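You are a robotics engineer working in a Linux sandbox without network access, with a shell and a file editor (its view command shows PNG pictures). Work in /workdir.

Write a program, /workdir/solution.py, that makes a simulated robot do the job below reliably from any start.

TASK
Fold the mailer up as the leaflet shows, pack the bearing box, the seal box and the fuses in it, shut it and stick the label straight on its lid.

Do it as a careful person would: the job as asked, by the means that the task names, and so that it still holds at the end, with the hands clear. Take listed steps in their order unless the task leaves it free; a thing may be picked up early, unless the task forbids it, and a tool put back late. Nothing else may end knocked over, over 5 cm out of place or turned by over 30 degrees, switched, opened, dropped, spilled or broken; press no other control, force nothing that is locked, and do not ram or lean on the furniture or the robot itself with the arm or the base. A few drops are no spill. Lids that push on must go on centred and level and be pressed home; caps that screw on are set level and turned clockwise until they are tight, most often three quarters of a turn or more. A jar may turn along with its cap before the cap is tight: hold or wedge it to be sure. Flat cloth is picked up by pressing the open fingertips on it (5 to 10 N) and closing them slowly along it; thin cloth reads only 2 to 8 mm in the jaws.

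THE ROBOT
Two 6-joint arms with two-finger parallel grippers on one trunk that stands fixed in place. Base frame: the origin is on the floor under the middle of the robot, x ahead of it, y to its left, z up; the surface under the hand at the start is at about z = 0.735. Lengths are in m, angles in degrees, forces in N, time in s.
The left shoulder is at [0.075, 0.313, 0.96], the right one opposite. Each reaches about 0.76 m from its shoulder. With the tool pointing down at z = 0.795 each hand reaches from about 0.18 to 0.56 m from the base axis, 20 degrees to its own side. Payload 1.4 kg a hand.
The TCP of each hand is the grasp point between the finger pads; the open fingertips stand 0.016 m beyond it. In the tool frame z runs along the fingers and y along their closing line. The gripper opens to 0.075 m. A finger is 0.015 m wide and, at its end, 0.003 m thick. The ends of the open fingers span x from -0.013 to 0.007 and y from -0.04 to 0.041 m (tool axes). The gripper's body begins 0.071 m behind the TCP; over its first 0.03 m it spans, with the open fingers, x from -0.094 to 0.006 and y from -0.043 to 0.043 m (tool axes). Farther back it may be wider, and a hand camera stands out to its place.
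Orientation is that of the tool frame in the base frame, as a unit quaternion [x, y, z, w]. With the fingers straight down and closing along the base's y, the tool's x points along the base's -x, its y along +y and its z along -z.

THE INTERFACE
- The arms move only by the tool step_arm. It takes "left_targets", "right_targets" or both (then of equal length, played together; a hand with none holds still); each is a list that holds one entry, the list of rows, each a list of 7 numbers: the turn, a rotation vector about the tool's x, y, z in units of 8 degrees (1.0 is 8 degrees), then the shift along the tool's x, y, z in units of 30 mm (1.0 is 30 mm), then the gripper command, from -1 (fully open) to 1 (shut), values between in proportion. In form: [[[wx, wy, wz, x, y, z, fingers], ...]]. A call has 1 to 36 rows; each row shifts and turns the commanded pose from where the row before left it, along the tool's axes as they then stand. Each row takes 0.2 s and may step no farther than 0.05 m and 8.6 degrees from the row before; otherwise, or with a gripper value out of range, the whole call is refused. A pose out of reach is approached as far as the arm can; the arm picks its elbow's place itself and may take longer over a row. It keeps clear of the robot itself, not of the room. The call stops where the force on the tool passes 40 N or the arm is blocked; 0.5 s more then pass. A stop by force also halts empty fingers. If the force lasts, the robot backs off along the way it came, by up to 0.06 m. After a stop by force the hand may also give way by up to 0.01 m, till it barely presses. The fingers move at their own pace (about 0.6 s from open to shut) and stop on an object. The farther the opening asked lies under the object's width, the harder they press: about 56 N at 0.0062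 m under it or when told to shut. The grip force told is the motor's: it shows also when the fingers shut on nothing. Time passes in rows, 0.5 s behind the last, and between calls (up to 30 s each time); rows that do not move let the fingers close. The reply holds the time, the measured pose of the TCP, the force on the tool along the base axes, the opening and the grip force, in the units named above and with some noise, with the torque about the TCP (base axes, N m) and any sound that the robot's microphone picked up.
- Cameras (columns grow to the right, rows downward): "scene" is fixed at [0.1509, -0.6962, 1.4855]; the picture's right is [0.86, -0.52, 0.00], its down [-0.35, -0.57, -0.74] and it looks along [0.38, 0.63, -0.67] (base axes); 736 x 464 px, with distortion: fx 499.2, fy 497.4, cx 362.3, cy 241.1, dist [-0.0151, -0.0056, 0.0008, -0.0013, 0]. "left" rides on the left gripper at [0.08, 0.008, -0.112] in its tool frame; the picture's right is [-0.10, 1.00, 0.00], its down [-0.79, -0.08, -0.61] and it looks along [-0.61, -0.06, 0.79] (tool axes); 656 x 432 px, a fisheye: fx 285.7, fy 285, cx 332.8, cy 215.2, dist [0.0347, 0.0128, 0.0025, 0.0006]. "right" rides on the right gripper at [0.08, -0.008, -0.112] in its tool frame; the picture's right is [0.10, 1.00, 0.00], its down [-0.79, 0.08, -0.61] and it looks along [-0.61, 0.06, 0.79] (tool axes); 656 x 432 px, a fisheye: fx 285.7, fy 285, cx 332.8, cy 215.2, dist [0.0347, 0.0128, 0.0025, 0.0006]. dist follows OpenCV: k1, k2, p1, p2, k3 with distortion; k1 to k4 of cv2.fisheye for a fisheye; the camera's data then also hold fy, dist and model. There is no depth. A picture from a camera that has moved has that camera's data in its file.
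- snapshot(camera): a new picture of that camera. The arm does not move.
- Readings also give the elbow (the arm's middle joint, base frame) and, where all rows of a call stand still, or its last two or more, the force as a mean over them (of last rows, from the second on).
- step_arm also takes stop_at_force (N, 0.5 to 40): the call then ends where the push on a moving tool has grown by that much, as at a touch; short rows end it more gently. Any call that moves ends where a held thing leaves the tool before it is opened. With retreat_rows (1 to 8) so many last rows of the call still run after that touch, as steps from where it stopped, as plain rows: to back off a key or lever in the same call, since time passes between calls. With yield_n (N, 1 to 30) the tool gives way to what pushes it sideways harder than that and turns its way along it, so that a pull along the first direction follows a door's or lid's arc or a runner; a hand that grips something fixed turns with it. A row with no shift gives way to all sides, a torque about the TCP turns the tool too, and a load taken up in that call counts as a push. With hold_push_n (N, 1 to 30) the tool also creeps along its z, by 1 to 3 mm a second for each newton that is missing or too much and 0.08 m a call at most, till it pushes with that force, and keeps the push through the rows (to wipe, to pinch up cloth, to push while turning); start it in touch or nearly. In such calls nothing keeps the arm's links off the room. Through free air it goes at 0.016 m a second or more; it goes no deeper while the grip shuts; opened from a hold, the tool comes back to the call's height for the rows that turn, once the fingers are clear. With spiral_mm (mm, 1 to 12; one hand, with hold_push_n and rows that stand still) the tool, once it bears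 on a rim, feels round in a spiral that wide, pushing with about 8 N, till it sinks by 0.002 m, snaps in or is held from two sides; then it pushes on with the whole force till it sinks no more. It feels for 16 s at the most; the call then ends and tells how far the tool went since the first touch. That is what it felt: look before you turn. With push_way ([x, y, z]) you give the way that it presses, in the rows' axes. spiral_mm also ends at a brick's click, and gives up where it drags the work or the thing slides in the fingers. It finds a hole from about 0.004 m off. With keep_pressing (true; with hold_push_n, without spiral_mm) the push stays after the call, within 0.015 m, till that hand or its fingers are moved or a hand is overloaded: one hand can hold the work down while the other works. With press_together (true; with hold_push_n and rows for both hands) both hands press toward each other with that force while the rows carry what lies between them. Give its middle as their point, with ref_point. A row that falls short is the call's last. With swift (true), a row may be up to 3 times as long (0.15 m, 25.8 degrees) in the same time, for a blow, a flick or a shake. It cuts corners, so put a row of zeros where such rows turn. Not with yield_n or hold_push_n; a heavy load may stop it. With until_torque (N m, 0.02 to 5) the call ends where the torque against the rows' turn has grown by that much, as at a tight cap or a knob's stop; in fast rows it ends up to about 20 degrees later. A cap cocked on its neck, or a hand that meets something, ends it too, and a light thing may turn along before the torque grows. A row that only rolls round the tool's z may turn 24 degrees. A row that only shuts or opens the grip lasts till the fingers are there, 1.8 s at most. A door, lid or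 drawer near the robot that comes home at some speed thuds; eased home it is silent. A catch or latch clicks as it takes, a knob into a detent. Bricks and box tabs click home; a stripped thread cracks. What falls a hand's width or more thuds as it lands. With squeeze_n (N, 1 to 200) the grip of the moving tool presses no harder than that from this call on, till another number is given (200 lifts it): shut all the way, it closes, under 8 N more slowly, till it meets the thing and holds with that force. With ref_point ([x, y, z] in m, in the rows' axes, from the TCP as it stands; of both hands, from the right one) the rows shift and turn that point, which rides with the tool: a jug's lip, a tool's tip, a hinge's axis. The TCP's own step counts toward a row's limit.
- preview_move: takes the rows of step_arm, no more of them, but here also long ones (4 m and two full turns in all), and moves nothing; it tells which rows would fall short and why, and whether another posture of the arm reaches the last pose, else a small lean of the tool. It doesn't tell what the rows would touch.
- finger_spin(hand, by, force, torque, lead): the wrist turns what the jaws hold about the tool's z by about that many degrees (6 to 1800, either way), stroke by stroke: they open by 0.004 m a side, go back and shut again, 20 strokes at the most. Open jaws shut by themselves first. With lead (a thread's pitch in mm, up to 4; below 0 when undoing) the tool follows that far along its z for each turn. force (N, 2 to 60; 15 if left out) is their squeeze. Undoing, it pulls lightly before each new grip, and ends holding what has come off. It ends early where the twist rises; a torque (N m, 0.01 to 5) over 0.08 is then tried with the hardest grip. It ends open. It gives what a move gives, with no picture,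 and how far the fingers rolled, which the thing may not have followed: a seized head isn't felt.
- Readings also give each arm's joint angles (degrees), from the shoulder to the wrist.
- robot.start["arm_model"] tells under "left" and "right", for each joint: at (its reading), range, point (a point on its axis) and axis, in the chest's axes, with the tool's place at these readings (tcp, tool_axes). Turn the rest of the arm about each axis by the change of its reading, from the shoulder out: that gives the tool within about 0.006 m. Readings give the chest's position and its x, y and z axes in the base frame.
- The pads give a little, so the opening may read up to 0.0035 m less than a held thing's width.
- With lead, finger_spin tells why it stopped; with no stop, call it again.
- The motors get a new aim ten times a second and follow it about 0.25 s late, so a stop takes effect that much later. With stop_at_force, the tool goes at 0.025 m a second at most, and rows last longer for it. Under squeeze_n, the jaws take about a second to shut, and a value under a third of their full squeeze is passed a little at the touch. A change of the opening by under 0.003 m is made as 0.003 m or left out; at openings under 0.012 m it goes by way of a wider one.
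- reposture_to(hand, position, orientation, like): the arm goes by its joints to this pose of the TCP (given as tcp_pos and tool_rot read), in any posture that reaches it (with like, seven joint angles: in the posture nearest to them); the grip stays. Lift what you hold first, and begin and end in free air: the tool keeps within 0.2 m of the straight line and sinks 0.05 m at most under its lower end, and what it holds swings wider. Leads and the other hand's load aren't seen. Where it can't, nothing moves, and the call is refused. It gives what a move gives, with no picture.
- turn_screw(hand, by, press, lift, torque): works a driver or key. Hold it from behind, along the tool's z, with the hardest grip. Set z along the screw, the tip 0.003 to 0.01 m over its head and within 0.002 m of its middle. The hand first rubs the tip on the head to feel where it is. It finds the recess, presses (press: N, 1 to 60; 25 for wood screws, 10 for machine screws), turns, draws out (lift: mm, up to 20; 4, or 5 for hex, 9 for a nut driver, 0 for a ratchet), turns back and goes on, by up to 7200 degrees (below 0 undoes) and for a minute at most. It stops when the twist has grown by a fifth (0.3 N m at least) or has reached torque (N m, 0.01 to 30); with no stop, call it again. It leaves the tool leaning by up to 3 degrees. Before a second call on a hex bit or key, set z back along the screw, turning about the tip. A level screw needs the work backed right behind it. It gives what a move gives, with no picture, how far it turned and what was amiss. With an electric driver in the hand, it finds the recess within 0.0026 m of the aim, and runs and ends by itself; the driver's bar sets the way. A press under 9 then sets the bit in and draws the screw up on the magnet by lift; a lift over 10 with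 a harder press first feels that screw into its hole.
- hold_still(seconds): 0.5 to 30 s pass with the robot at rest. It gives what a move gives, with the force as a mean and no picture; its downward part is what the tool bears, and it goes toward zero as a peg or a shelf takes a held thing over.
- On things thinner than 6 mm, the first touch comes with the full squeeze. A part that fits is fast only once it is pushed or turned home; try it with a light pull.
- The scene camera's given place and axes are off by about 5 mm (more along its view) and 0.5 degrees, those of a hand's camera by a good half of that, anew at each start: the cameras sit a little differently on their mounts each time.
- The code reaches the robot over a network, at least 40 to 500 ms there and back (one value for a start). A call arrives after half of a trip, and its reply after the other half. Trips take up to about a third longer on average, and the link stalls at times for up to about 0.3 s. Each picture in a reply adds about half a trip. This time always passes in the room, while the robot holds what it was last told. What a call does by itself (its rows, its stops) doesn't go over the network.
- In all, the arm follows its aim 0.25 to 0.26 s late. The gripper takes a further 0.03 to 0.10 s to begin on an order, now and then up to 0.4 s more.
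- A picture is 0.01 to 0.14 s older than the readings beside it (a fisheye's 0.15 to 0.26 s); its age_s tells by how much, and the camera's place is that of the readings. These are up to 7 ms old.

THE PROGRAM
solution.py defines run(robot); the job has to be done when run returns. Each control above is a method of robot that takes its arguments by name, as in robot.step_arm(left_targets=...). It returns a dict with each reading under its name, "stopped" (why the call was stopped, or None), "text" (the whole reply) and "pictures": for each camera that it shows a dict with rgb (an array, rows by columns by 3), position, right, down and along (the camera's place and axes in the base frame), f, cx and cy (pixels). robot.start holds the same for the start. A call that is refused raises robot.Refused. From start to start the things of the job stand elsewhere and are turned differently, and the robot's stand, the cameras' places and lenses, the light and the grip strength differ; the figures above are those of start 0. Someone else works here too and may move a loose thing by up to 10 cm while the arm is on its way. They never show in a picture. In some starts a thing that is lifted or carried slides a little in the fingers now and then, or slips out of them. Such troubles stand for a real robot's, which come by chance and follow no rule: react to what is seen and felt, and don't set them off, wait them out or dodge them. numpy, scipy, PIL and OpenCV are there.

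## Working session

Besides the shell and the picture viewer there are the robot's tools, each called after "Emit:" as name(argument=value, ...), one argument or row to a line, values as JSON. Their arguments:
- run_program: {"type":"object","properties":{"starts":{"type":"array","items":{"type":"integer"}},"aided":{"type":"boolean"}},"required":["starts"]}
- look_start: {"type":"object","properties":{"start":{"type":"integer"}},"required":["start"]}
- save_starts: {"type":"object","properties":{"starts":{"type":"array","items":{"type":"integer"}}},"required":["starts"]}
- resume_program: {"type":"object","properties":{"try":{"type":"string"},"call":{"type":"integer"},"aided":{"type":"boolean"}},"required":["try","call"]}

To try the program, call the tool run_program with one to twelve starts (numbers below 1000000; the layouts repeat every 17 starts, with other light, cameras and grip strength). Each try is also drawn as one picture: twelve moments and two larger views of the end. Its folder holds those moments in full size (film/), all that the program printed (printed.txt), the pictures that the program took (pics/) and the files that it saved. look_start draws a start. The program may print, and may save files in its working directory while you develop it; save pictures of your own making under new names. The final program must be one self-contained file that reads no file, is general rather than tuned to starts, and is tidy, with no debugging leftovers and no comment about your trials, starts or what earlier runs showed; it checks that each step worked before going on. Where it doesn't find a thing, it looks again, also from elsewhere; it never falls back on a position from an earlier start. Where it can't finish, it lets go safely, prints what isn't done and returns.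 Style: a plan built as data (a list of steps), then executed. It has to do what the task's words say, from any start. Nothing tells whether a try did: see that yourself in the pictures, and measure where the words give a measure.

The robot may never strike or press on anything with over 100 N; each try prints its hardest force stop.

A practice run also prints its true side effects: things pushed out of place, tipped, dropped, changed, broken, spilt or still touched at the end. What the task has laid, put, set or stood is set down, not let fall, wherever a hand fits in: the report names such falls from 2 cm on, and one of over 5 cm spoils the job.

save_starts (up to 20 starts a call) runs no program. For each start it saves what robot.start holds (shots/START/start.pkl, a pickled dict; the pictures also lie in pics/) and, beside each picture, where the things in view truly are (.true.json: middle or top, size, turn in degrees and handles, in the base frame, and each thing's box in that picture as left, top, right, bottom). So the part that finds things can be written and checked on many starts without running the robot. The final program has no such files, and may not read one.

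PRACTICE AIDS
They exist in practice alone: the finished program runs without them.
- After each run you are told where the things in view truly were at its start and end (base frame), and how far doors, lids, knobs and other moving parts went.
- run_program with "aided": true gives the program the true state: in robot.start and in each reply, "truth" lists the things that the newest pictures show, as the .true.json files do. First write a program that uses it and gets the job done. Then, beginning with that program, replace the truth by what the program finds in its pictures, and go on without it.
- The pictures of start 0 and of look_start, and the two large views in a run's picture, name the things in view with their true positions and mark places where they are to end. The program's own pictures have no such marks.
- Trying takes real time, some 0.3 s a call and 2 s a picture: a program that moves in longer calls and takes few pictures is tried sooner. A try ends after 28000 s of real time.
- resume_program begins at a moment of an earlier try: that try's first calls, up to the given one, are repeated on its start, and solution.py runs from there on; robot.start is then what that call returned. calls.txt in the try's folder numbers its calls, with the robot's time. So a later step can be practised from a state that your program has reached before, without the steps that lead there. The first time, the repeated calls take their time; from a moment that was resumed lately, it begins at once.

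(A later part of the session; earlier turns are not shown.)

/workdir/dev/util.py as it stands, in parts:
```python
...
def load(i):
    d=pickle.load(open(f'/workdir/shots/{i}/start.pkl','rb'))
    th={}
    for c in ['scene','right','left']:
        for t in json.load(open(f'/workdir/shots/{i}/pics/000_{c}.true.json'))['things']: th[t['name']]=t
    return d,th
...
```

```bash
cd /workdir; ls; cat src/a_geom.py src/b_arm.py; cat mk.sh
```

```text
dev
mk.sh
pics
runs
shots
solution.py
src
start0
tmp
import cv2
import numpy as np
from scipy.spatial.transform import Rotation

HANDS = ("left", "right")
SIDE = {"left": 1, "right": -1}
OTHER = {"left": "right", "right": "left"}


# ---------------------------------------------------------------- geometry

def unit(v):
    v = np.asarray(v, float)
    return v / np.linalg.norm(v, axis=-1, keepdims=True)


def rot(vector):
    return cv2.Rodrigues(np.asarray(vector, float))[0]


def rotvec(R):
    return Rotation.from_matrix(R).as_rotvec() if R[0, 0] + R[1, 1] + R[2, 2] < 0 else _small_rotvec(R)


def _small_rotvec(R):
    v = 0.5 * np.array([R[2, 1] - R[1, 2], R[0, 2] - R[2, 0], R[1, 0] - R[0, 1]])
    s = np.sqrt(v @ v)
    return v if s < 1e-9 else v * np.arctan2(s, 0.5 * (R[0, 0] + R[1, 1] + R[2, 2] - 1)) / s


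def rot_x(degrees):
    return rot([np.radians(degrees), 0, 0])


def rot_y(degrees):
    return rot([0, np.radians(degrees), 0])


def rot_z(degrees):
    return rot([0, 0, np.radians(degrees)])


def sind(degrees):
    return np.sin(np.radians(degrees))


def cosd(degrees):
    return np.cos(np.radians(degrees))


def pose(R=np.eye(3), p=(0, 0, 0)):
    T = np.eye(4)
    T[:3, :3], T[:3, 3] = R, p
    return T


def shift(x, y, z):
    return pose(p=(x, y, z))


def nudge(six):
    """A pose from a rotation vector and a shift."""
    return pose(rot(six[:3]), six[3:])


def inverse(T):
    return pose(T[:3, :3].T, -T[:3, :3].T @ T[:3, 3])


def carry(T, points):
    return np.asarray(points, float) @ T[:3, :3].T + T[:3, 3]


def between(A, B, t):
    return pose(A[:3, :3] @ rot(t * rotvec(A[:3, :3].T @ B[:3, :3])), A[:3, 3] + t * (B[:3, 3] - A[:3, 3]))


def apart(A, B):
    """Distance and angle in degrees between two poses."""
    return np.linalg.norm(A[:3, 3] - B[:3, 3]), np.degrees(np.linalg.norm(rotvec(A[:3, :3].T @ B[:3, :3])))


def axes(z, x):
    """The orientation with this z axis and its x axis nearest to the given one."""
    z = unit(z)
    x = unit(x - z * np.dot(x, z))
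    return np.column_stack([x, np.cross(z, x), z])


DOWN = np.diag([-1.0, 1.0, -1.0])


# ---------------------------------------------------------------- the arms

JOINTS = [0, 1, 3, 4, 5, 6]
TIP = shift(0, 0, 16)
FULL_OPENING = 75.0
LINK_MASSES = np.array([1.4, 1.0, 0.47, 0.4, 0.75])
JOINT_FLEX = np.radians([0, 0.04, 0.0, 0.29, 0.26, 0])
JOINT_PLAY = np.radians([0, 0, 0, 0.09, 0.07, 0])
JOINT_BACKLASH = np.radians([0.13, 0.02, 0, 0.01, 0.02, 0.02])
JOINT_LAG = np.radians([0.12, 0.33, 0.15, 0.25, 0.26, 0.18])
READY_POSTURE = np.radians([25, 35, 80, 55, 90, 0])
# The errors of an arm: joint offsets, then turn and shift of its camera, then of its base.
ERROR_MEAN = np.r_[np.zeros(12), np.radians([0, -0.9, 0]), 0, 0, 0]
ERROR_SPREAD = np.r_[np.radians([0.6, 0.5, 0.5, 4, 3, 4]), [0.005] * 3, [2.2] * 3,
                     np.radians([0.3, 0.4, 0.1]), 14, 8, 6]


def cross(a, b):
    return a[..., [1, 2, 0]] * b[..., [2, 0, 1]] - a[..., [2, 0, 1]] * b[..., [1, 2, 0]]


class Arm:
    """Kinematics of one arm, as its motors read it and as it truly stands."""

    def __init__(self, start, name):
        model = start["arm_model"][name]
        chest = pose(np.array(start["chest axes"]).T, 1000 * np.array(start["chest position"]))
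        self.name = name
        self.at = np.radians(model["at"])[JOINTS]
        self.limits = np.radians(model["range"])[JOINTS]
        self.points = carry(chest, 1000 * np.array(model["point"])[JOINTS])
        self.axes = unit(np.array(model["axis"])[JOINTS] @ chest[:3, :3].T)
        tool = chest @ pose(np.array(model["tool_axes"]).T, 1000 * np.array(model["tcp"]))
        self.tool = pose(Rotation.from_matrix(tool[:3, :3]).as_matrix(), tool[:3, 3]) @ TIP
        self.errors = ERROR_MEAN.copy()

    def chain(self, q):
        """The fingertip pose, the joint axes and points on them at these joint angles."""
        R, t = np.eye(3), np.zeros(3)
        joint_axes, points = np.empty((6, 3)), np.empty((6, 3))
        for i in range(6):
            joint_axes[i], points[i] = R @ self.axes[i], R @ self.points[i] + t
            R = R @ rot(self.axes[i] * (q[i] - self.at[i]))
            t = points[i] - R @ self.points[i]
        return pose(R, t) @ self.tool, joint_axes, points

    def sag(self, q):
        T, joint_axes, p = self.chain(q)
        centres = np.array([(p[1] + p[2]) / 2, (p[2] + p[3]) / 2, (p[3] + p[4]) / 2, p[5], carry(T, [-44, 0, -101])])
        moments = np.array([LINK_MASSES[max(j - 1, 0):] @ (centres[max(j - 1, 0):] - p[j]) for j in range(6)])
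        torque = 0.00981 * (joint_axes[:, 1] * moments[:, 0] - joint_axes[:, 0] * moments[:, 1])
        return JOINT_FLEX * torque + JOINT_PLAY * np.tanh(torque / 0.05)

    def base(self, errors):
        foot = pose(p=self.points[0])
        return foot @ nudge(errors[12:]) @ inverse(foot)

    def true_pose(self, q):
        return self.base(self.errors) @ self.chain(q + self.errors[:6] + self.sag(q))[0]

    def _solve(self, T, q, low, high, rounds):
        for _ in range(rounds):
            F, joint_axes, points = self.chain(q)
            miss = np.concatenate([T[:3, 3] - F[:3, 3], 200 * rotvec(T[:3, :3] @ F[:3, :3].T)])
            if miss @ miss < 1e-4:
                break
            J = np.hstack([cross(joint_axes, F[:3, 3] - points), 200 * joint_axes]).T
            step = np.linalg.solve(J.T @ J + 30 * np.eye(6), J.T @ miss)
            q = np.clip(q + step * min(1, 0.4 / np.abs(step).max()), low, high)
        return q, np.sqrt(miss @ miss)

    def read_angles(self, T, q):
        """The joint angles at which the motors read this fingertip pose."""
        return self._solve(T, q, -np.pi, np.pi, 8)[0]

    def angles_for(self, T, q, margin=2.5, rounds=25):
        """Joint readings near q that truly put the fingertips at T, and by how much they miss."""
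        goal = inverse(self.base(self.errors)) @ T
        low, high = self.limits[:, 0] + np.radians(margin), self.limits[:, 1] - np.radians(margin)
        low[2] = max(low[2], np.radians(18 + margin))
        for _ in range(2):
            extra = self.errors[:6] + self.sag(q)
            q, miss = self._solve(goal, q + extra, low + extra, high + extra, rounds)
            q = q - extra
        return q, miss

cd /workdir; cat src/a_geom.py src/b_arm.py dev/lab.py dev/$1.py > solution.py
```

```bash
cd /workdir; cat dev/lab.py; cat dev/e3.py; cat dev/util.py; cat dev/env.py; ls dev runs tmp start0 start0/pics
```

```text
import pickle, time
np.set_printoptions(precision=1,suppress=True,linewidth=160)
def truth(r): return {t['name']:t for t in r.get('truth',[])}
def E(*v): v=np.array(v,float); return np.r_[np.radians(v[:9]),v[9:12],np.radians(v[12:15]),v[15:]]
CAL={0:dict(right=E(-0.16,0.15,-0.03,-2.71,-1.73,2.36,-0.18,0.1,0.13,-0.25,0,0.88,-0.26,-0.84,0,-9.28,-5.64,0.95),left=E(-0.67,0.18,-0.09,2.66,-0.89,0.82,-0.24,0.42,0.24,2,-1.79,-3.28,0.32,-0.73,0.01,9.74,0.68,-0.94))}
KP=np.array([80,80,80,10.5,10,10.])
class Lab:
    def __init__(s,robot,n=0):
        s.robot=robot; s.r=robot.start; s.log=[]; s.calls=0
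        s.arm={h:Arm(robot.start,h) for h in HANDS}
        for h in HANDS: s.arm[h].errors=CAL[n][h]
        s.cmd={h:s.read(h) for h in HANDS}; s.q={h:s.qm(h) for h in HANDS}
        s.aim={h:s.arm[h].true_pose(s.q[h]) for h in HANDS}
        s.w={h:(s.r[h+'_grip_width']*1000 if s.r[h+'_grip_width']>0.005 else 0) for h in HANDS}
        s.th=truth(s.r); s.frame(); s.F={h:np.zeros(3) for h in HANDS}
    def frame(s):
        m=s.th['mailer']; s.M=pose(rot_z(m['yaw']+90),[m['centre'][0]*1000,m['centre'][1]*1000,735])
    def read(s,h): return pose(Rotation.from_quat(s.r[h+'_tool_rot']).as_matrix(),1000*np.array(s.r[h+'_tcp_pos']))@TIP
    def qm(s,h): return s.arm[h].read_angles(s.read(h),np.radians(s.r[h+'_joint angles'])[JOINTS])
    def now(s,h): return inverse(s.M)@s.arm[h].true_pose(s.qm(h))
    def force(s,h):
        q=s.qm(h); a=s.arm[h]; tau=KP*(a.read_angles(s.cmd[h],q)-q); T,A,Q=a.chain(q); w=1/np.array([.2,.5,.4,.05,.05,.04])
        return s.M[:3,:3].T@np.linalg.lstsq(cross(A,T[:3,3]-Q)/1000*w[:,None],tau*w,rcond=None)[0]
    def P(s,h): return inverse(s.M)@s.aim[h]
    def move(s,step=25,ang=6,opts={},**ways):
        # ways: hand -> list of (R,p[,w]) in the mailer frame; both hands keep in step
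        ways={h:(w if isinstance(w,list) else [w]) for h,w in ways.items()}
        rows={h:[] for h in ways}
        for k in range(max(len(w) for w in ways.values())):
            g={}
            for h,w in ways.items():
                x=w[min(k,len(w)-1)]; g[h]=(s.M@pose(x[0],x[1]),x[2] if len(x)>2 and x[2] is not None else s.w[h],s.M[:3,:3]@x[3] if len(x)>3 else np.zeros(3))
            n=int(max([1]+[np.ceil(max(np.array(apart(s.aim[h],g[h][0]))/[step,ang])) for h in g]+[np.ceil(np.linalg.norm(g[h][2]-s.F[h])/2.5) for h in g]))
            for h in g:
                for i in range(1,n+1):
                    T=between(s.aim[h],g[h][0],i/n); q,miss=s.arm[h].angles_for(T,s.q[h])
                    if miss>1: print('MISS',h,k,round(miss),np.degrees(q))
                    C,A,Q=s.arm[h].chain(q); F=s.F[h]+(g[h][2]-s.F[h])*i/n; C=s.arm[h].chain(q+cross(A,C[:3,3]-Q)@F/1000/KP)[0]; D=TIP@inverse(s.cmd[h])@C@inverse(TIP); w=s.w[h]+(g[h][1]-s.w[h])*i/n
                    rows[h].append([float(x) for x in np.r_[np.degrees(rotvec(D[:3,:3]))/8,D[:3,3]/30,np.clip(1-2*w/75,-1,1)]]); s.cmd[h]=C; s.q[h]=q
                s.aim[h],s.w[h],s.F[h]=g[h]
        n=len(next(iter(rows.values())))
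        for a in range(0,n,36):
            s.r=s.robot.step_arm(**{h+'_targets':[r[a:a+36]] for h,r in rows.items()},**opts); s.calls+=1
            s.log.append(dict({k:v for k,v in s.r.items() if k!='pictures'},cmd=dict(s.cmd))); s.th.update(truth(s.r))
            for l in s.r['text'].split('\n'):
                if not l.startswith(('time','left_','right_','chest','left joints','right joints')): print('   >>',l)
            if s.r['stopped'] or 'out of reach' in s.r['text']: print('STOP',s.r['stopped'],a,n); s.show('stop',*HANDS); raise Done
    def rel(s,h,d,**kw): P=s.P(h); s.move(**{h:(P[:3,:3],P[:3,3]+d)},**kw)
    def grip(s,h,w,**kw): P=s.P(h); s.move(**{h:[(P[:3,:3],P[:3,3],w)]*2},**kw)
    def show(s,tag,*hs,parts=()):
        th=truth(s.r); o=f'[{s.calls}] {tag} '
        for h in hs: o+=f"{h[0]} at{s.now(h)[:3,3]} d{s.now(h)[:3,3]-s.P(h)[:3,3]} F{s.force(h)} w{s.r[h+'_grip_width']*1000:.1f} "
        o+=s.angles(th); print(' '.join(o.split()))
    def angles(s,th):
        o=' '.join(''.join(w[0] for w in n.split()[1:])+f"={t['now']:.0f}" for n,t in sorted(th.items()) if 'now' in t and abs(t['now'])>0.5)
        if 'mailer' in th:
            m=th['mailer']; d=carry(inverse(s.M),np.array(m['centre'])*1000); a=m['yaw']+90-np.degrees(np.arctan2(s.M[1,0],s.M[0,0]))
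            if np.abs(d-[0,0,1.5]).max()>1.2 or abs(a)>0.6 or m['tilt']: o+=f" M{d.round()} {a:.0f} t{m['tilt']}"
        return o
    def snap(s,*cs):
        th={}
        for c in cs:
            r=s.robot.snapshot(camera=c); s.calls+=1; th.update(truth(r))
            s.log.append(dict({k:v for k,v in r.items() if k!='pictures'},snap=c))
        s.th.update(th); print(f'[{s.calls}] snap',s.angles(th))
    def wait(s,t): s.r=s.robot.hold_still(seconds=t); s.calls+=1
    def save(s): pickle.dump(s.log,open('log.pkl','wb'))

class Done(Exception): pass
def run(robot):
    b=Lab(robot)
    try: exp(b)
    except Done: b.snap('scene','left','right')
    b.save()
def setup(b):
    RL=rot_x(-20)@DOWN; R0=rot_x(20)@DOWN; F=[0,0,-4]; G=[1.7,1,-4]
    b.move(left=[(RL,[25,200,150],0),(RL,[25,60,60]),(RL,[25,60,12])],right=[(R0,[0,-80,150],0),(R0,[25,-60,60]),(R0,[25,-60,12])])
    b.move(left=[(RL,[25,60,0]),(RL,[25,60,3],0,F),(RL,[25,60,3],0,G),(RL,[70,85,3],0,G)],right=[(R0,[25,-60,0]),(R0,[25,-60,3],0,F),(R0,[25,-60,3],0,G),(R0,[70,-35,3],0,G)],step=5)
    b.move(left=[(RL,[70,85,3]),(RL,[70,85,50])],right=[(R0,[70,-35,3]),(R0,[70,-35,50])],step=10); b.frame()
def exp(b):
    setup(b)
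    RR=rot_x(8)@DOWN; RL=rot_x(-20)@DOWN
    for u,hinge,L,hv in ((-80,-90,52.6,50),):
        c=hinge-L+20
        b.move(right=[(RR,[u,c-6,80],40),(RR,[u,c-6,12])],left=[(RL,[u,hv,80]),(RL,[u,hv,10])])
        b.move(left=[(RL,[u,hv,0]),(RL,[u,hv,3],0,[0,0,-18])],right=(RR,[u,c-4,2]),step=3)
        b.move(right=(RR,[u,c+10,2]),step=2); b.show('in','right')
        b.move(right=(RR,[u,c+2,3],40,[0,6,-1]),step=2); b.show('push','right')
        def at(a): return (RR,[u,hinge+22-L*cosd(a),3+L*sind(a)],40,[0,6*cosd(a)+min(a/10,1.5)*sind(a),-6*sind(a)+min(a/10,1.5)*cosd(a)])
        for a in (15,30,45,60):
            b.move(right=[at(a-10),at(a-5),at(a)],step=3); b.show(a,'right')
        b.snap('scene','left','right')
        b.move(right=[(RR,[u,c-10,50])]); b.show('off')
        b.move(right=[(RR,[u,c+10,50],75),(RR,[u,c+10,10],75),(RR,[u,c+25,10],75)],step=8)
        for d in (-20,-5,10,25,45,65):
            b.move(right=(RR,[u,hinge+37+d,33]),step=4); b.show(d,'right')
            b.move(right=(RR,[u,hinge+37+d/2-35,30]),step=8); b.show('back','right')
        b.rel('right',[0,0,60]); b.show('up')
        b.wait(10); b.show('later')
        b.wait(30); b.show('later')
        b.snap('right')
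import json,pickle,numpy as np,cv2
def load(i):
    d=pickle.load(open(f'/workdir/shots/{i}/start.pkl','rb'))
    th={}
    for c in ['scene','right','left']:
        for t in json.load(open(f'/workdir/shots/{i}/pics/000_{c}.true.json'))['things']: th[t['name']]=t
    return d,th
def loadpic(path):
    p=json.load(open(path[:-4]+'.json'))
    for k in ('position','right','down','along','dist'): p[k]=np.array(p[k],float)
    p['rgb']=cv2.imread(path)[:,:,::-1].copy()
    return p
def project(p,P):
    R=np.array([p['right'],p['down'],p['along']])
    c=(np.asarray(P)-p['position'])@R.T
    d=p['dist']
    if p['model']=='fisheye':
        r=np.hypot(c[...,0],c[...,1]); t=np.arctan2(r,c[...,2]); t2=t*t
        s=t*(1+t2*(d[0]+t2*(d[1]+t2*(d[2]+t2*d[3]))))/np.maximum(r,1e-9)
        x,y=c[...,0]*s,c[...,1]*s
    else:
        x,y=c[...,0]/c[...,2],c[...,1]/c[...,2]; r2=x*x+y*y
        k=1+r2*(d[0]+r2*(d[1]+r2*d[4]))
        x,y=x*k+2*d[2]*x*y+d[3]*(r2+2*x*x),y*k+d[2]*(r2+2*y*y)+2*d[3]*x*y
    return np.stack([p['f']*x+p['cx'],p['fy']*y+p['cy']],-1)
def rect(p,c,psi,z,ur,vr,res):
    u=np.arange(ur[1],ur[0],-res); v=np.arange(vr[1],vr[0],-res)
    U,V=np.meshgrid(u,v,indexing='ij'); cs,sn=np.cos(psi),np.sin(psi)
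    P=np.stack([c[0]+cs*U-sn*V,c[1]+sn*U+cs*V,np.full_like(U,z)],-1)
    m=project(p,P).astype(np.float32)
    return cv2.remap(p['rgb'],m[...,0],m[...,1],cv2.INTER_CUBIC)
import glob
from scipy.spatial.transform import Rotation as Rot
def runpics(run):
    L=pickle.load(open(f'/workdir/runs/{run}/log.pkl','rb'))
    files=[f for f in sorted(glob.glob(f'/workdir/runs/{run}/pics/*.png'),key=lambda f:int(f.split('/')[-1].split('_')[0])) if not f.split('/')[-1].startswith('000')]
    k=0; out=[]; last=None; prev=None
    for l in L:
        if 'snap' in l: out.append((l['snap'],files[k],last,prev,l)); k+=1
        else: prev=last; last=l
    return out
import sys,pickle,glob,json
sys.path.insert(0,'/workdir/dev')
from util import load,loadpic,runpics
for f in sorted(glob.glob('/workdir/src/*.py')): exec(compile(open(f).read(),f,'exec'))
np.set_printoptions(precision=2,suppress=True,linewidth=180)
def truth(r): return {t['name']:t for t in r.get('truth',[])}
def readpose(l,h): return pose(Rotation.from_quat(l[h+'_tool_rot']).as_matrix(),1000*np.array(l[h+'_tcp_pos']))@TIP
dev:
cal1.py
cal2.py
cal3.py
e1.py
e2.py
e3.py
e4.py
env.py
fit0.py
fit1.py
kp.py
lab.py
lib0.py
mont.py
util.py

runs:
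002_start0
003_start0
003_start3
003_start6
004_start0
005_start0
006_start0
007_start0
008_start0
009_start0
010_start0
011_start0

start0:
pics

start0/pics:
000_left.json
000_left.png
000_right.json
000_right.png
000_scene.json
000_scene.png

tmp:
all.png
cal.pkl
leaf.png
m.png
o2
r.png
tex.png
```

View /workdir/start0/pics/000_scene.png

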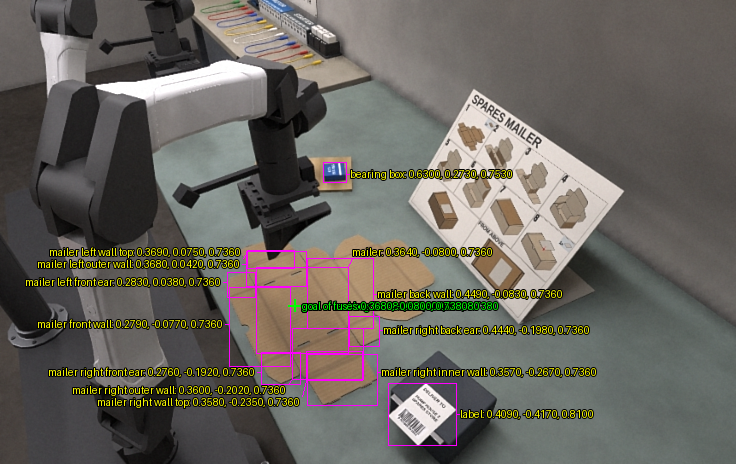

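View /workdir/tmp/tex.png

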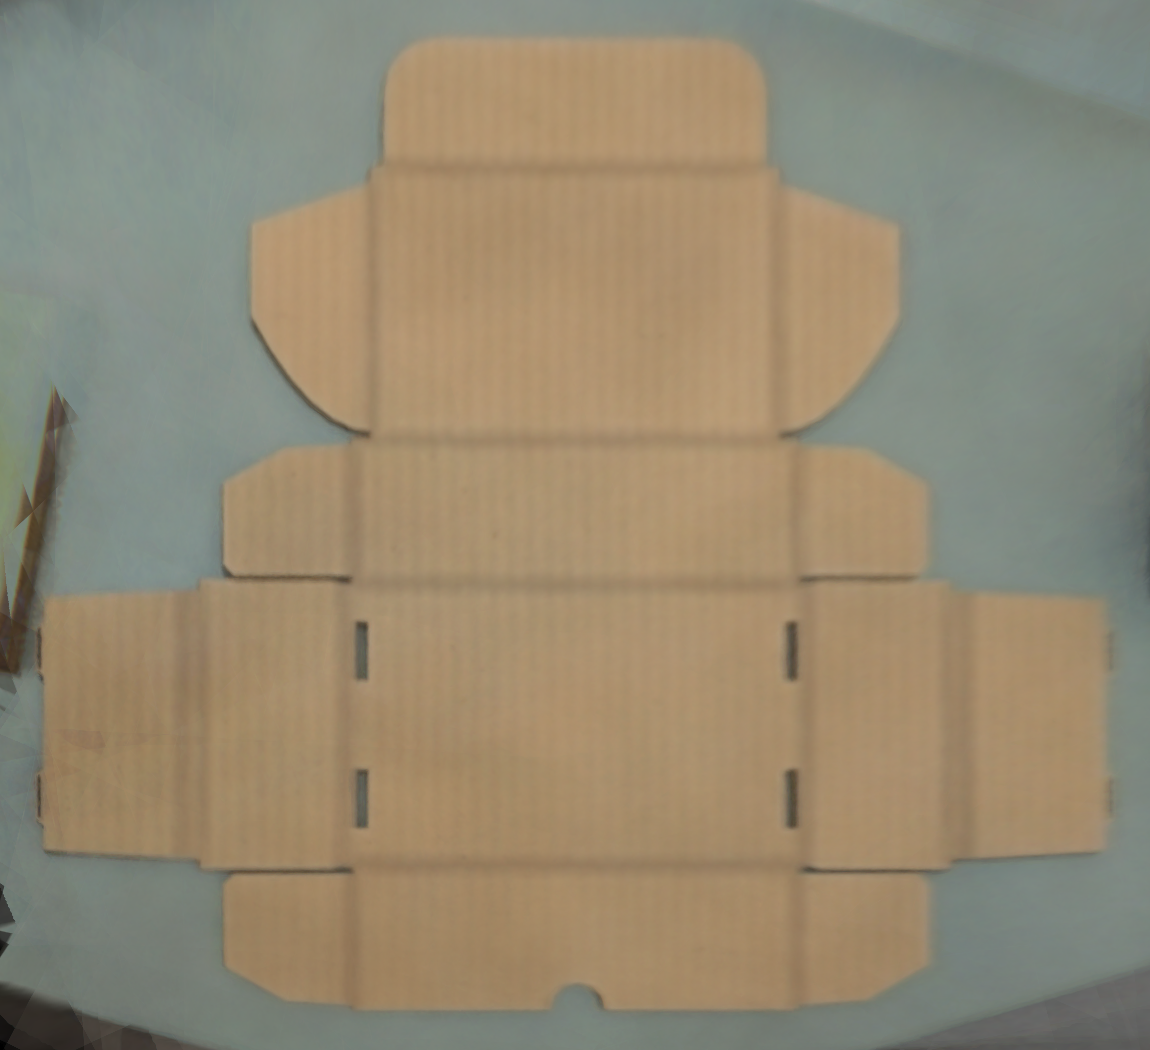

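View /workdir/tmp/leaf.png

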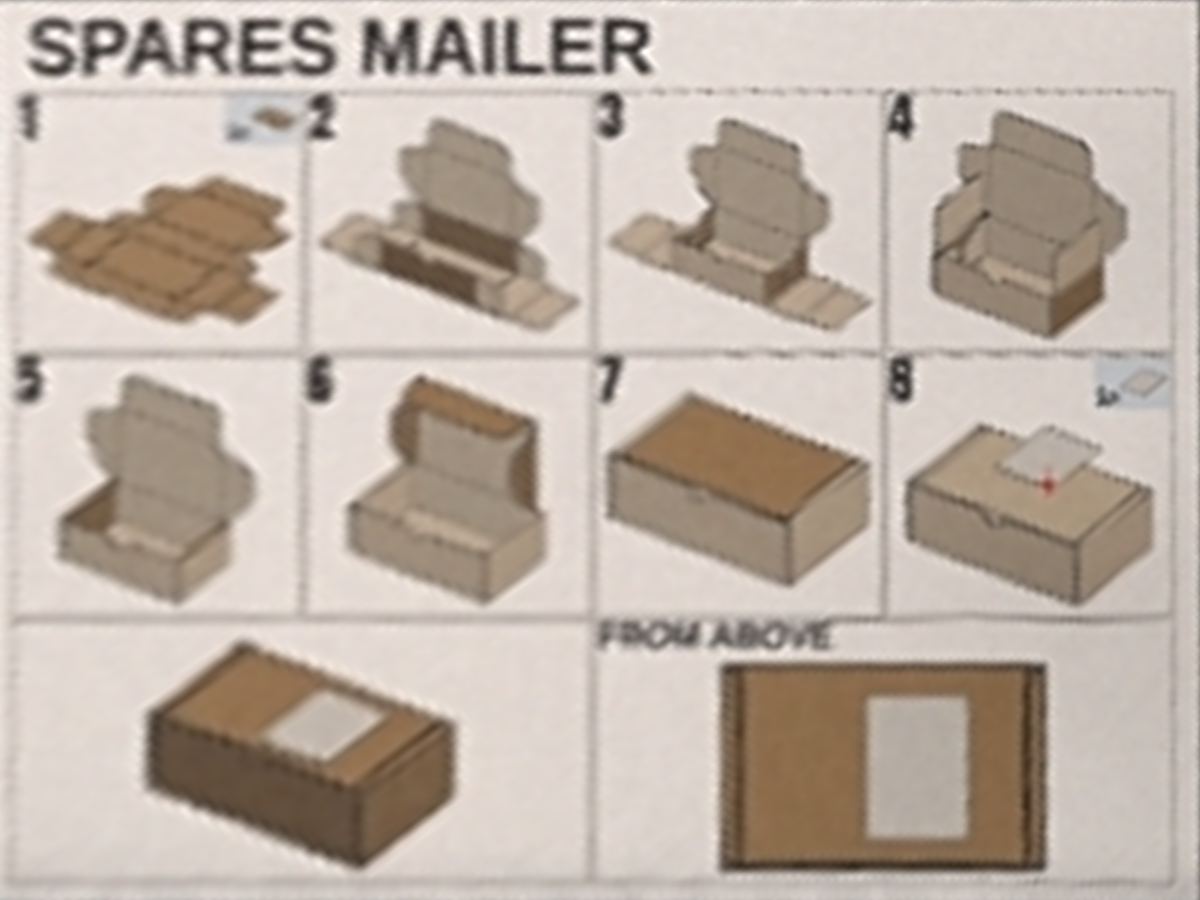

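View /workdir/tmp/all.png

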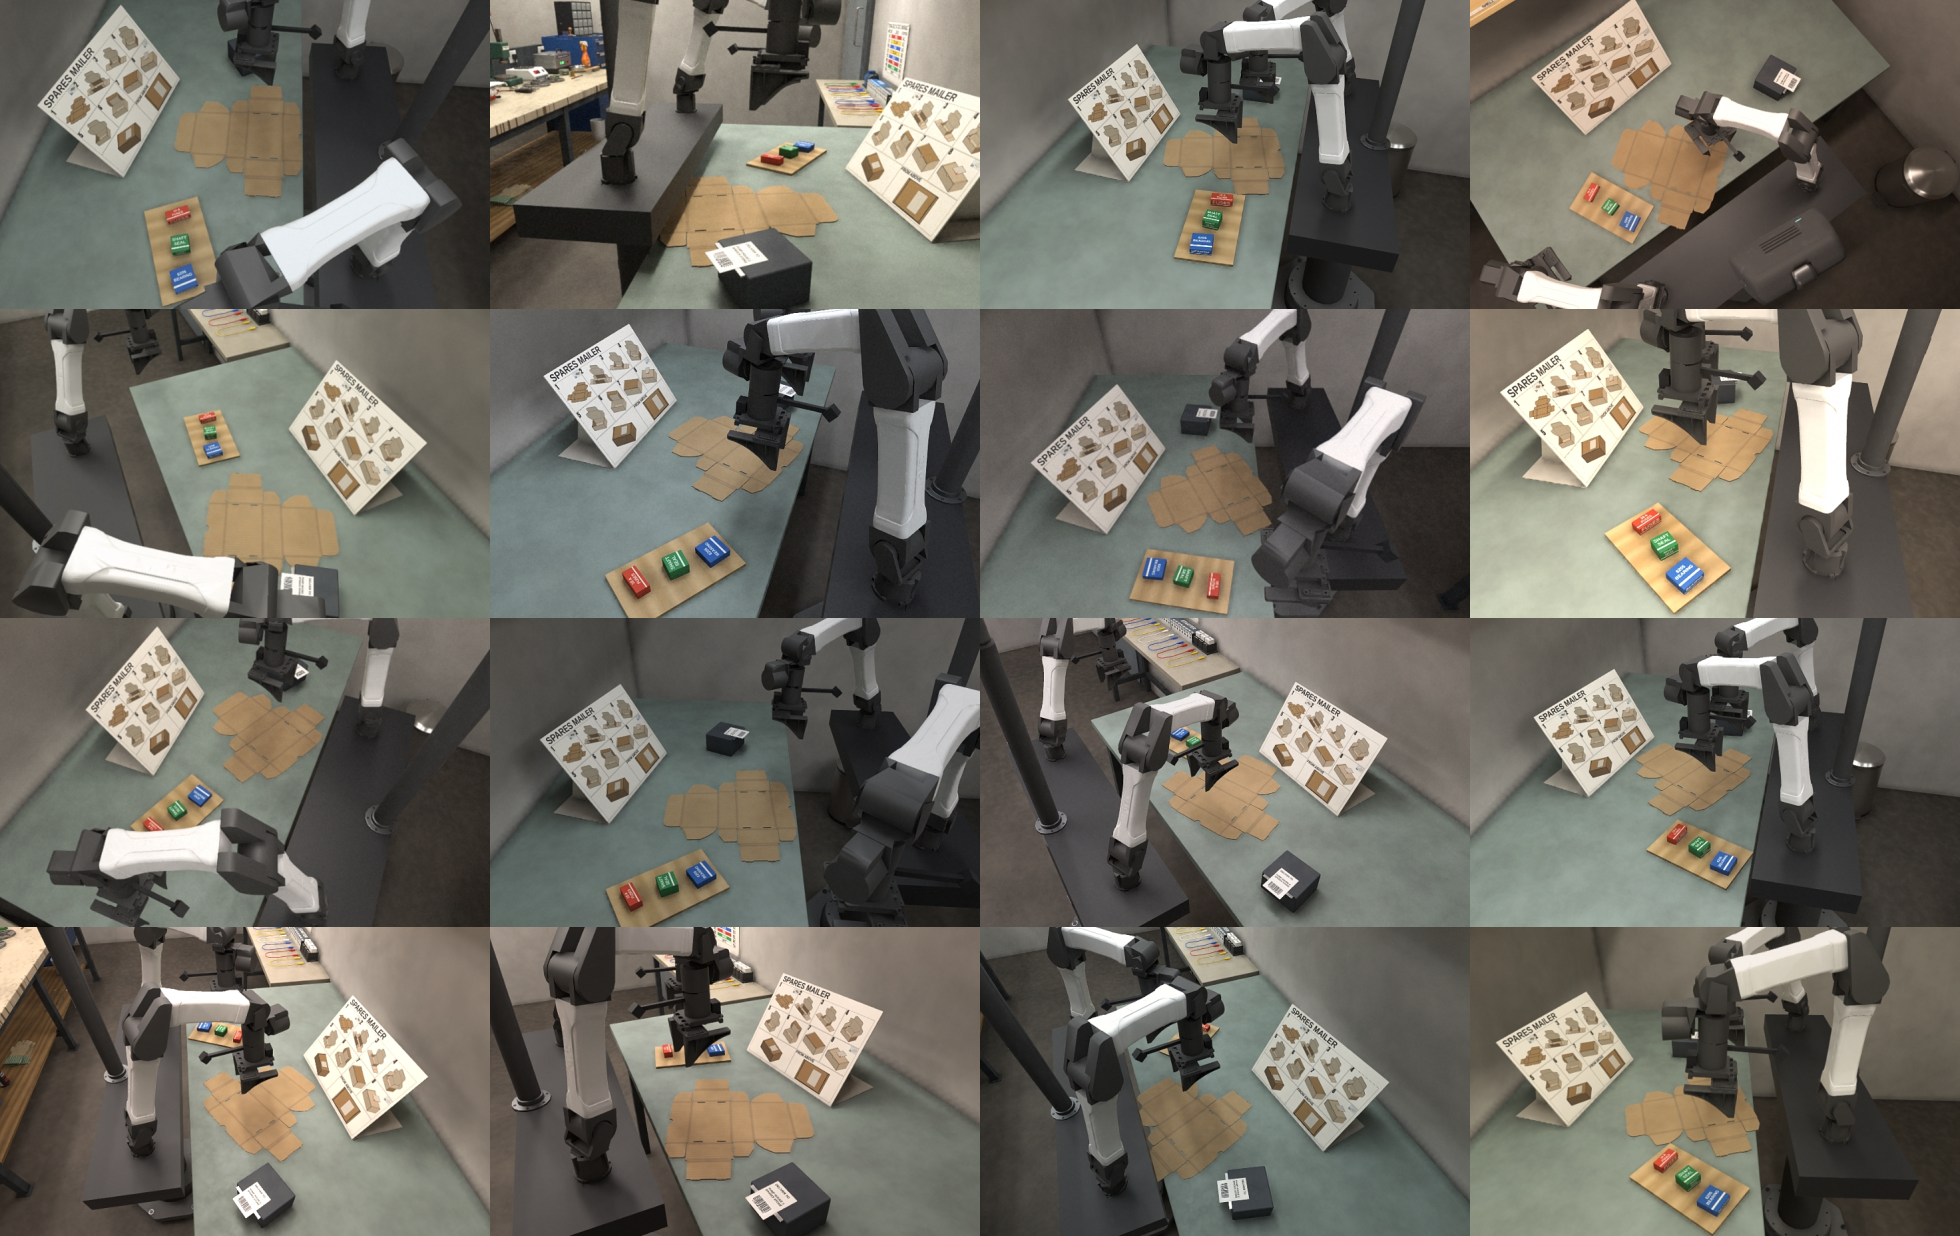

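```bash
cd /workdir; python3 -c "
import sys; sys.path.insert(0,'dev')
from util import *
d,th=load(0)
for k,t in th.items(): print({a:b for a,b in t.items() if a not in('box',)})
names=set()
for i in range(17): names|=set(load(i)[1])
print(names)
print(d['arm_model']['right'])
"; cat dev/fit1.py | head -60; cat dev/mont.py
```

```text
{'name': 'mailer', 'centre': [0.364, -0.08, 0.736], 'size': [0.186, 0.113, 0.003], 'yaw': -92.0, 'tilt': 0, 'foot_top_z': [0.735, 0.738]}
{'name': 'bearing box', 'centre': [0.63, 0.273, 0.753], 'size': [0.055, 0.055, 0.019], 'yaw': 65.0, 'tilt': 0, 'foot_top_z': [0.744, 0.763]}
{'name': 'mailer inside', 'top': [0.368, -0.08, 0.738], 'size': [0.142, 0.086], 'yaw': -92.0}
{'name': 'seal box', 'centre': [0.562, 0.324, 0.758], 'size': [0.044, 0.044, 0.028], 'yaw': 54.0, 'tilt': 0, 'foot_top_z': [0.744, 0.772]}
{'name': 'fuses', 'centre': [0.493, 0.375, 0.755], 'size': [0.062, 0.03, 0.022], 'yaw': 64.0, 'tilt': 0, 'foot_top_z': [0.744, 0.766]}
{'name': 'label', 'centre': [0.409, -0.417, 0.81], 'size': [0.06, 0.08, 0.0], 'yaw': -79.0, 'tilt': 0, 'foot_top_z': [0.809, 0.811]}
{'name': 'mailer front wall', 'centre': [0.279, -0.077, 0.736], 'moves': 'turns', 'axis': [0.03, 1.0, 0.0], 'pivot': [0.307, -0.078, 0.736], 'now': 0.0, 'shut_open': [90.0, 0.0]}
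{'name': 'mailer right front ear', 'centre': [0.276, -0.192, 0.736], 'handles': [[0.279, -0.212, 0.736]], 'moves': 'turns', 'axis': [-1.0, 0.03, 0.0], 'pivot': [0.274, -0.167, 0.736], 'now': -0.0, 'shut_open': [90.0, 0.0]}
{'name': 'mailer right outer wall', 'centre': [0.36, -0.202, 0.736], 'moves': 'turns', 'axis': [-1.0, 0.03, 0.0], 'pivot': [0.361, -0.173, 0.736], 'now': -0.0, 'shut_open': [90.0, 0.0]}
{'name': 'mailer right wall top', 'centre': [0.358, -0.235, 0.736], 'moves': 'turns', 'axis': [-1.0, 0.03, 0.0], 'pivot': [0.359, -0.231, 0.736], 'now': 0.0, 'shut_open': [90.0, 0.0]}
{'name': 'mailer back wall', 'centre': [0.449, -0.083, 0.736], 'moves': 'turns', 'axis': [-0.03, -1.0, 0.0], 'pivot': [0.42, -0.082, 0.736], 'now': -0.0, 'shut_open': [90.0, 0.0]}
{'name': 'mailer right inner wall', 'centre': [0.357, -0.267, 0.736], 'handles': [[0.357, -0.287, 0.736]], 'moves': 'turns', 'axis': [-1.0, 0.03, 0.0], 'pivot': [0.358, -0.238, 0.736], 'now': 0.0, 'shut_open': [90.0, 0.0]}
{'name': 'mailer right back ear', 'centre': [0.444, -0.198, 0.736], 'handles': [[0.439, -0.217, 0.736]], 'moves': 'turns', 'axis': [-1.0, 0.03, 0.0], 'pivot': [0.447, -0.173, 0.736], 'now': 0.0, 'shut_open': [90.0, 0.0]}
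{'name': 'mailer left front ear', 'centre': [0.283, 0.038, 0.736], 'handles': [[0.288, 0.057, 0.736]], 'moves': 'turns', 'axis': [1.0, -0.03, 0.0], 'pivot': [0.281, 0.013, 0.736], 'now': -0.0, 'shut_open': [90.0, 0.0]}
{'name': 'mailer left outer wall', 'centre': [0.368, 0.042, 0.736], 'moves': 'turns', 'axis': [1.0, -0.03, 0.0], 'pivot': [0.367, 0.013, 0.736], 'now': -0.0, 'shut_open': [90.0, 0.0]}
{'name': 'mailer left wall top', 'centre': [0.369, 0.075, 0.736], 'moves': 'turns', 'axis': [1.0, -0.03, 0.0], 'pivot': [0.369, 0.071, 0.736], 'now': 0.0, 'shut_open': [90.0, 0.0]}
{'label', 'mailer left back ear', 'mailer left front ear', 'mailer right outer wall', 'mailer left lid wing', 'mailer right lid wing', 'mailer right inner wall', 'mailer right front ear', 'mailer left inner wall', 'mailer right back ear', 'mailer lid', 'mailer left wall top', 'label feeder', 'mailer', 'mailer front wall', 'seal box', 'bearing box', 'fuses', 'mailer back wall', 'mailer tuck flap', 'mailer inside', 'spares board', 'mailer right wall top', 'mailer left outer wall'}
{'at': [30.69, 14.95, 0.0, 87.47, 77.56, 90.21, 30.41], 'range': [[-148.0, 173.0], [-88.0, 118.0], [0.0, 0.0], [2.0, 175.0], [-88.0, 88.0], [2.0, 178.0], [-118.0, 118.0]], 'point': [[0.06, -0.3, -0.0409], [0.0772, -0.2898, 0.0], [0.0772, -0.2898, 0.0], [0.1358, -0.255, 0.2551], [0.3526, -0.1263, 0.2609], [0.3866, -0.1061, 0.1869], [0.3527, -0.1264, 0.1516]], 'axis': [[0.0, 0.0, 1.0], [-0.5104, 0.8599, 0.0], [0.0, 0.0, 0.0], [-0.5104, 0.8599, 0.0], [-0.5104, 0.8599, 0.0], [-0.8599, -0.5104, -0.0003], [0.0021, -0.003, -1.0]], 'slides': [False, False, False, False, False, False, False], 'tcp': [0.309, -0.127, 0.0205], 'tool_axes': [[-1.0, -0.0049, -0.002], [-0.0049, 1.0, -0.003], [0.0021, -0.003, -1.0]]}
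from fit0 import *
HALF=[(275,0),(275,55),(273.3,63.5),(268.6,70.3),(261.5,75),(253,76.5),(225,76.5),None,(215.3,85),(201.3,129.8),(163,129.8),(140,115.6),(128,104.8),(120,94),None,(111.7,96),(110.5,115),(97.3,140.5),(63.5,140.5),None,(54,152),(50.6,212),(42,212),None,(17,212),(-17,212),None,(-42,212),(-50.6,212),(-54,152),None,(-63.5,140.5),(-97.3,140.5),(-110.5,115),(-112,91),None,(-114,88),(-114,10.5),(-107,7.7),(-103.5,0)]
if __name__=='__main__':
    P,N=outline(HALF); P[:,0]*=1.0087+0.0025*P[:,0]; P[:,1]*=1.0149-0.006*P[:,0]; data={}; F=[]
    for s in (0,3,6):
        d,th=load(s); m=th['mailer']; M=pose(rz(m['yaw']+90),[*m['centre'][:2],0.735])
        data[s]=[]
        for cam,f,l,prev,sn in runpics(f'003_start{s}'):
            p=loadpic(f); T,n,e,H,full=fit(p,M,P,N); F.append(full)
            data[s].append(dict(cam=cam,T=T,n=n,e=e,H=H,l=l,prev=prev,C=camT(p),M=M,f=f,obs=fit.last,pic={k:v for k,v in p.items() if k!="rgb"}))
    pickle.dump(data,open('/workdir/tmp/cal.pkl','wb'))
    F=np.nanmedian(F,0)
import sys,cv2,numpy as np,glob
def mont(files,cols,w,out='/workdir/tmp/m.png'):
    ims=[]
    for f in files:
        im=cv2.imread(f) if isinstance(f,str) else f
        im=cv2.resize(im,(w,int(w*0.645)),interpolation=cv2.INTER_AREA if w<im.shape[1] else cv2.INTER_CUBIC)
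        im=(255*(im/255.)**0.75).astype(np.uint8)
        if isinstance(f,str): cv2.putText(im,f.split('/')[-1][:-4],(3,14),0,0.5,(0,255,255),1)
        ims.append(im)
    while len(ims)%cols: ims.append(np.zeros_like(ims[0]))
    cv2.imwrite(out,np.vstack([np.hstack(ims[i:i+cols]) for i in range(0,len(ims),cols)]))
if __name__=='__main__':
    mont(sys.argv[3:],int(sys.argv[1]),int(sys.argv[2]))
```

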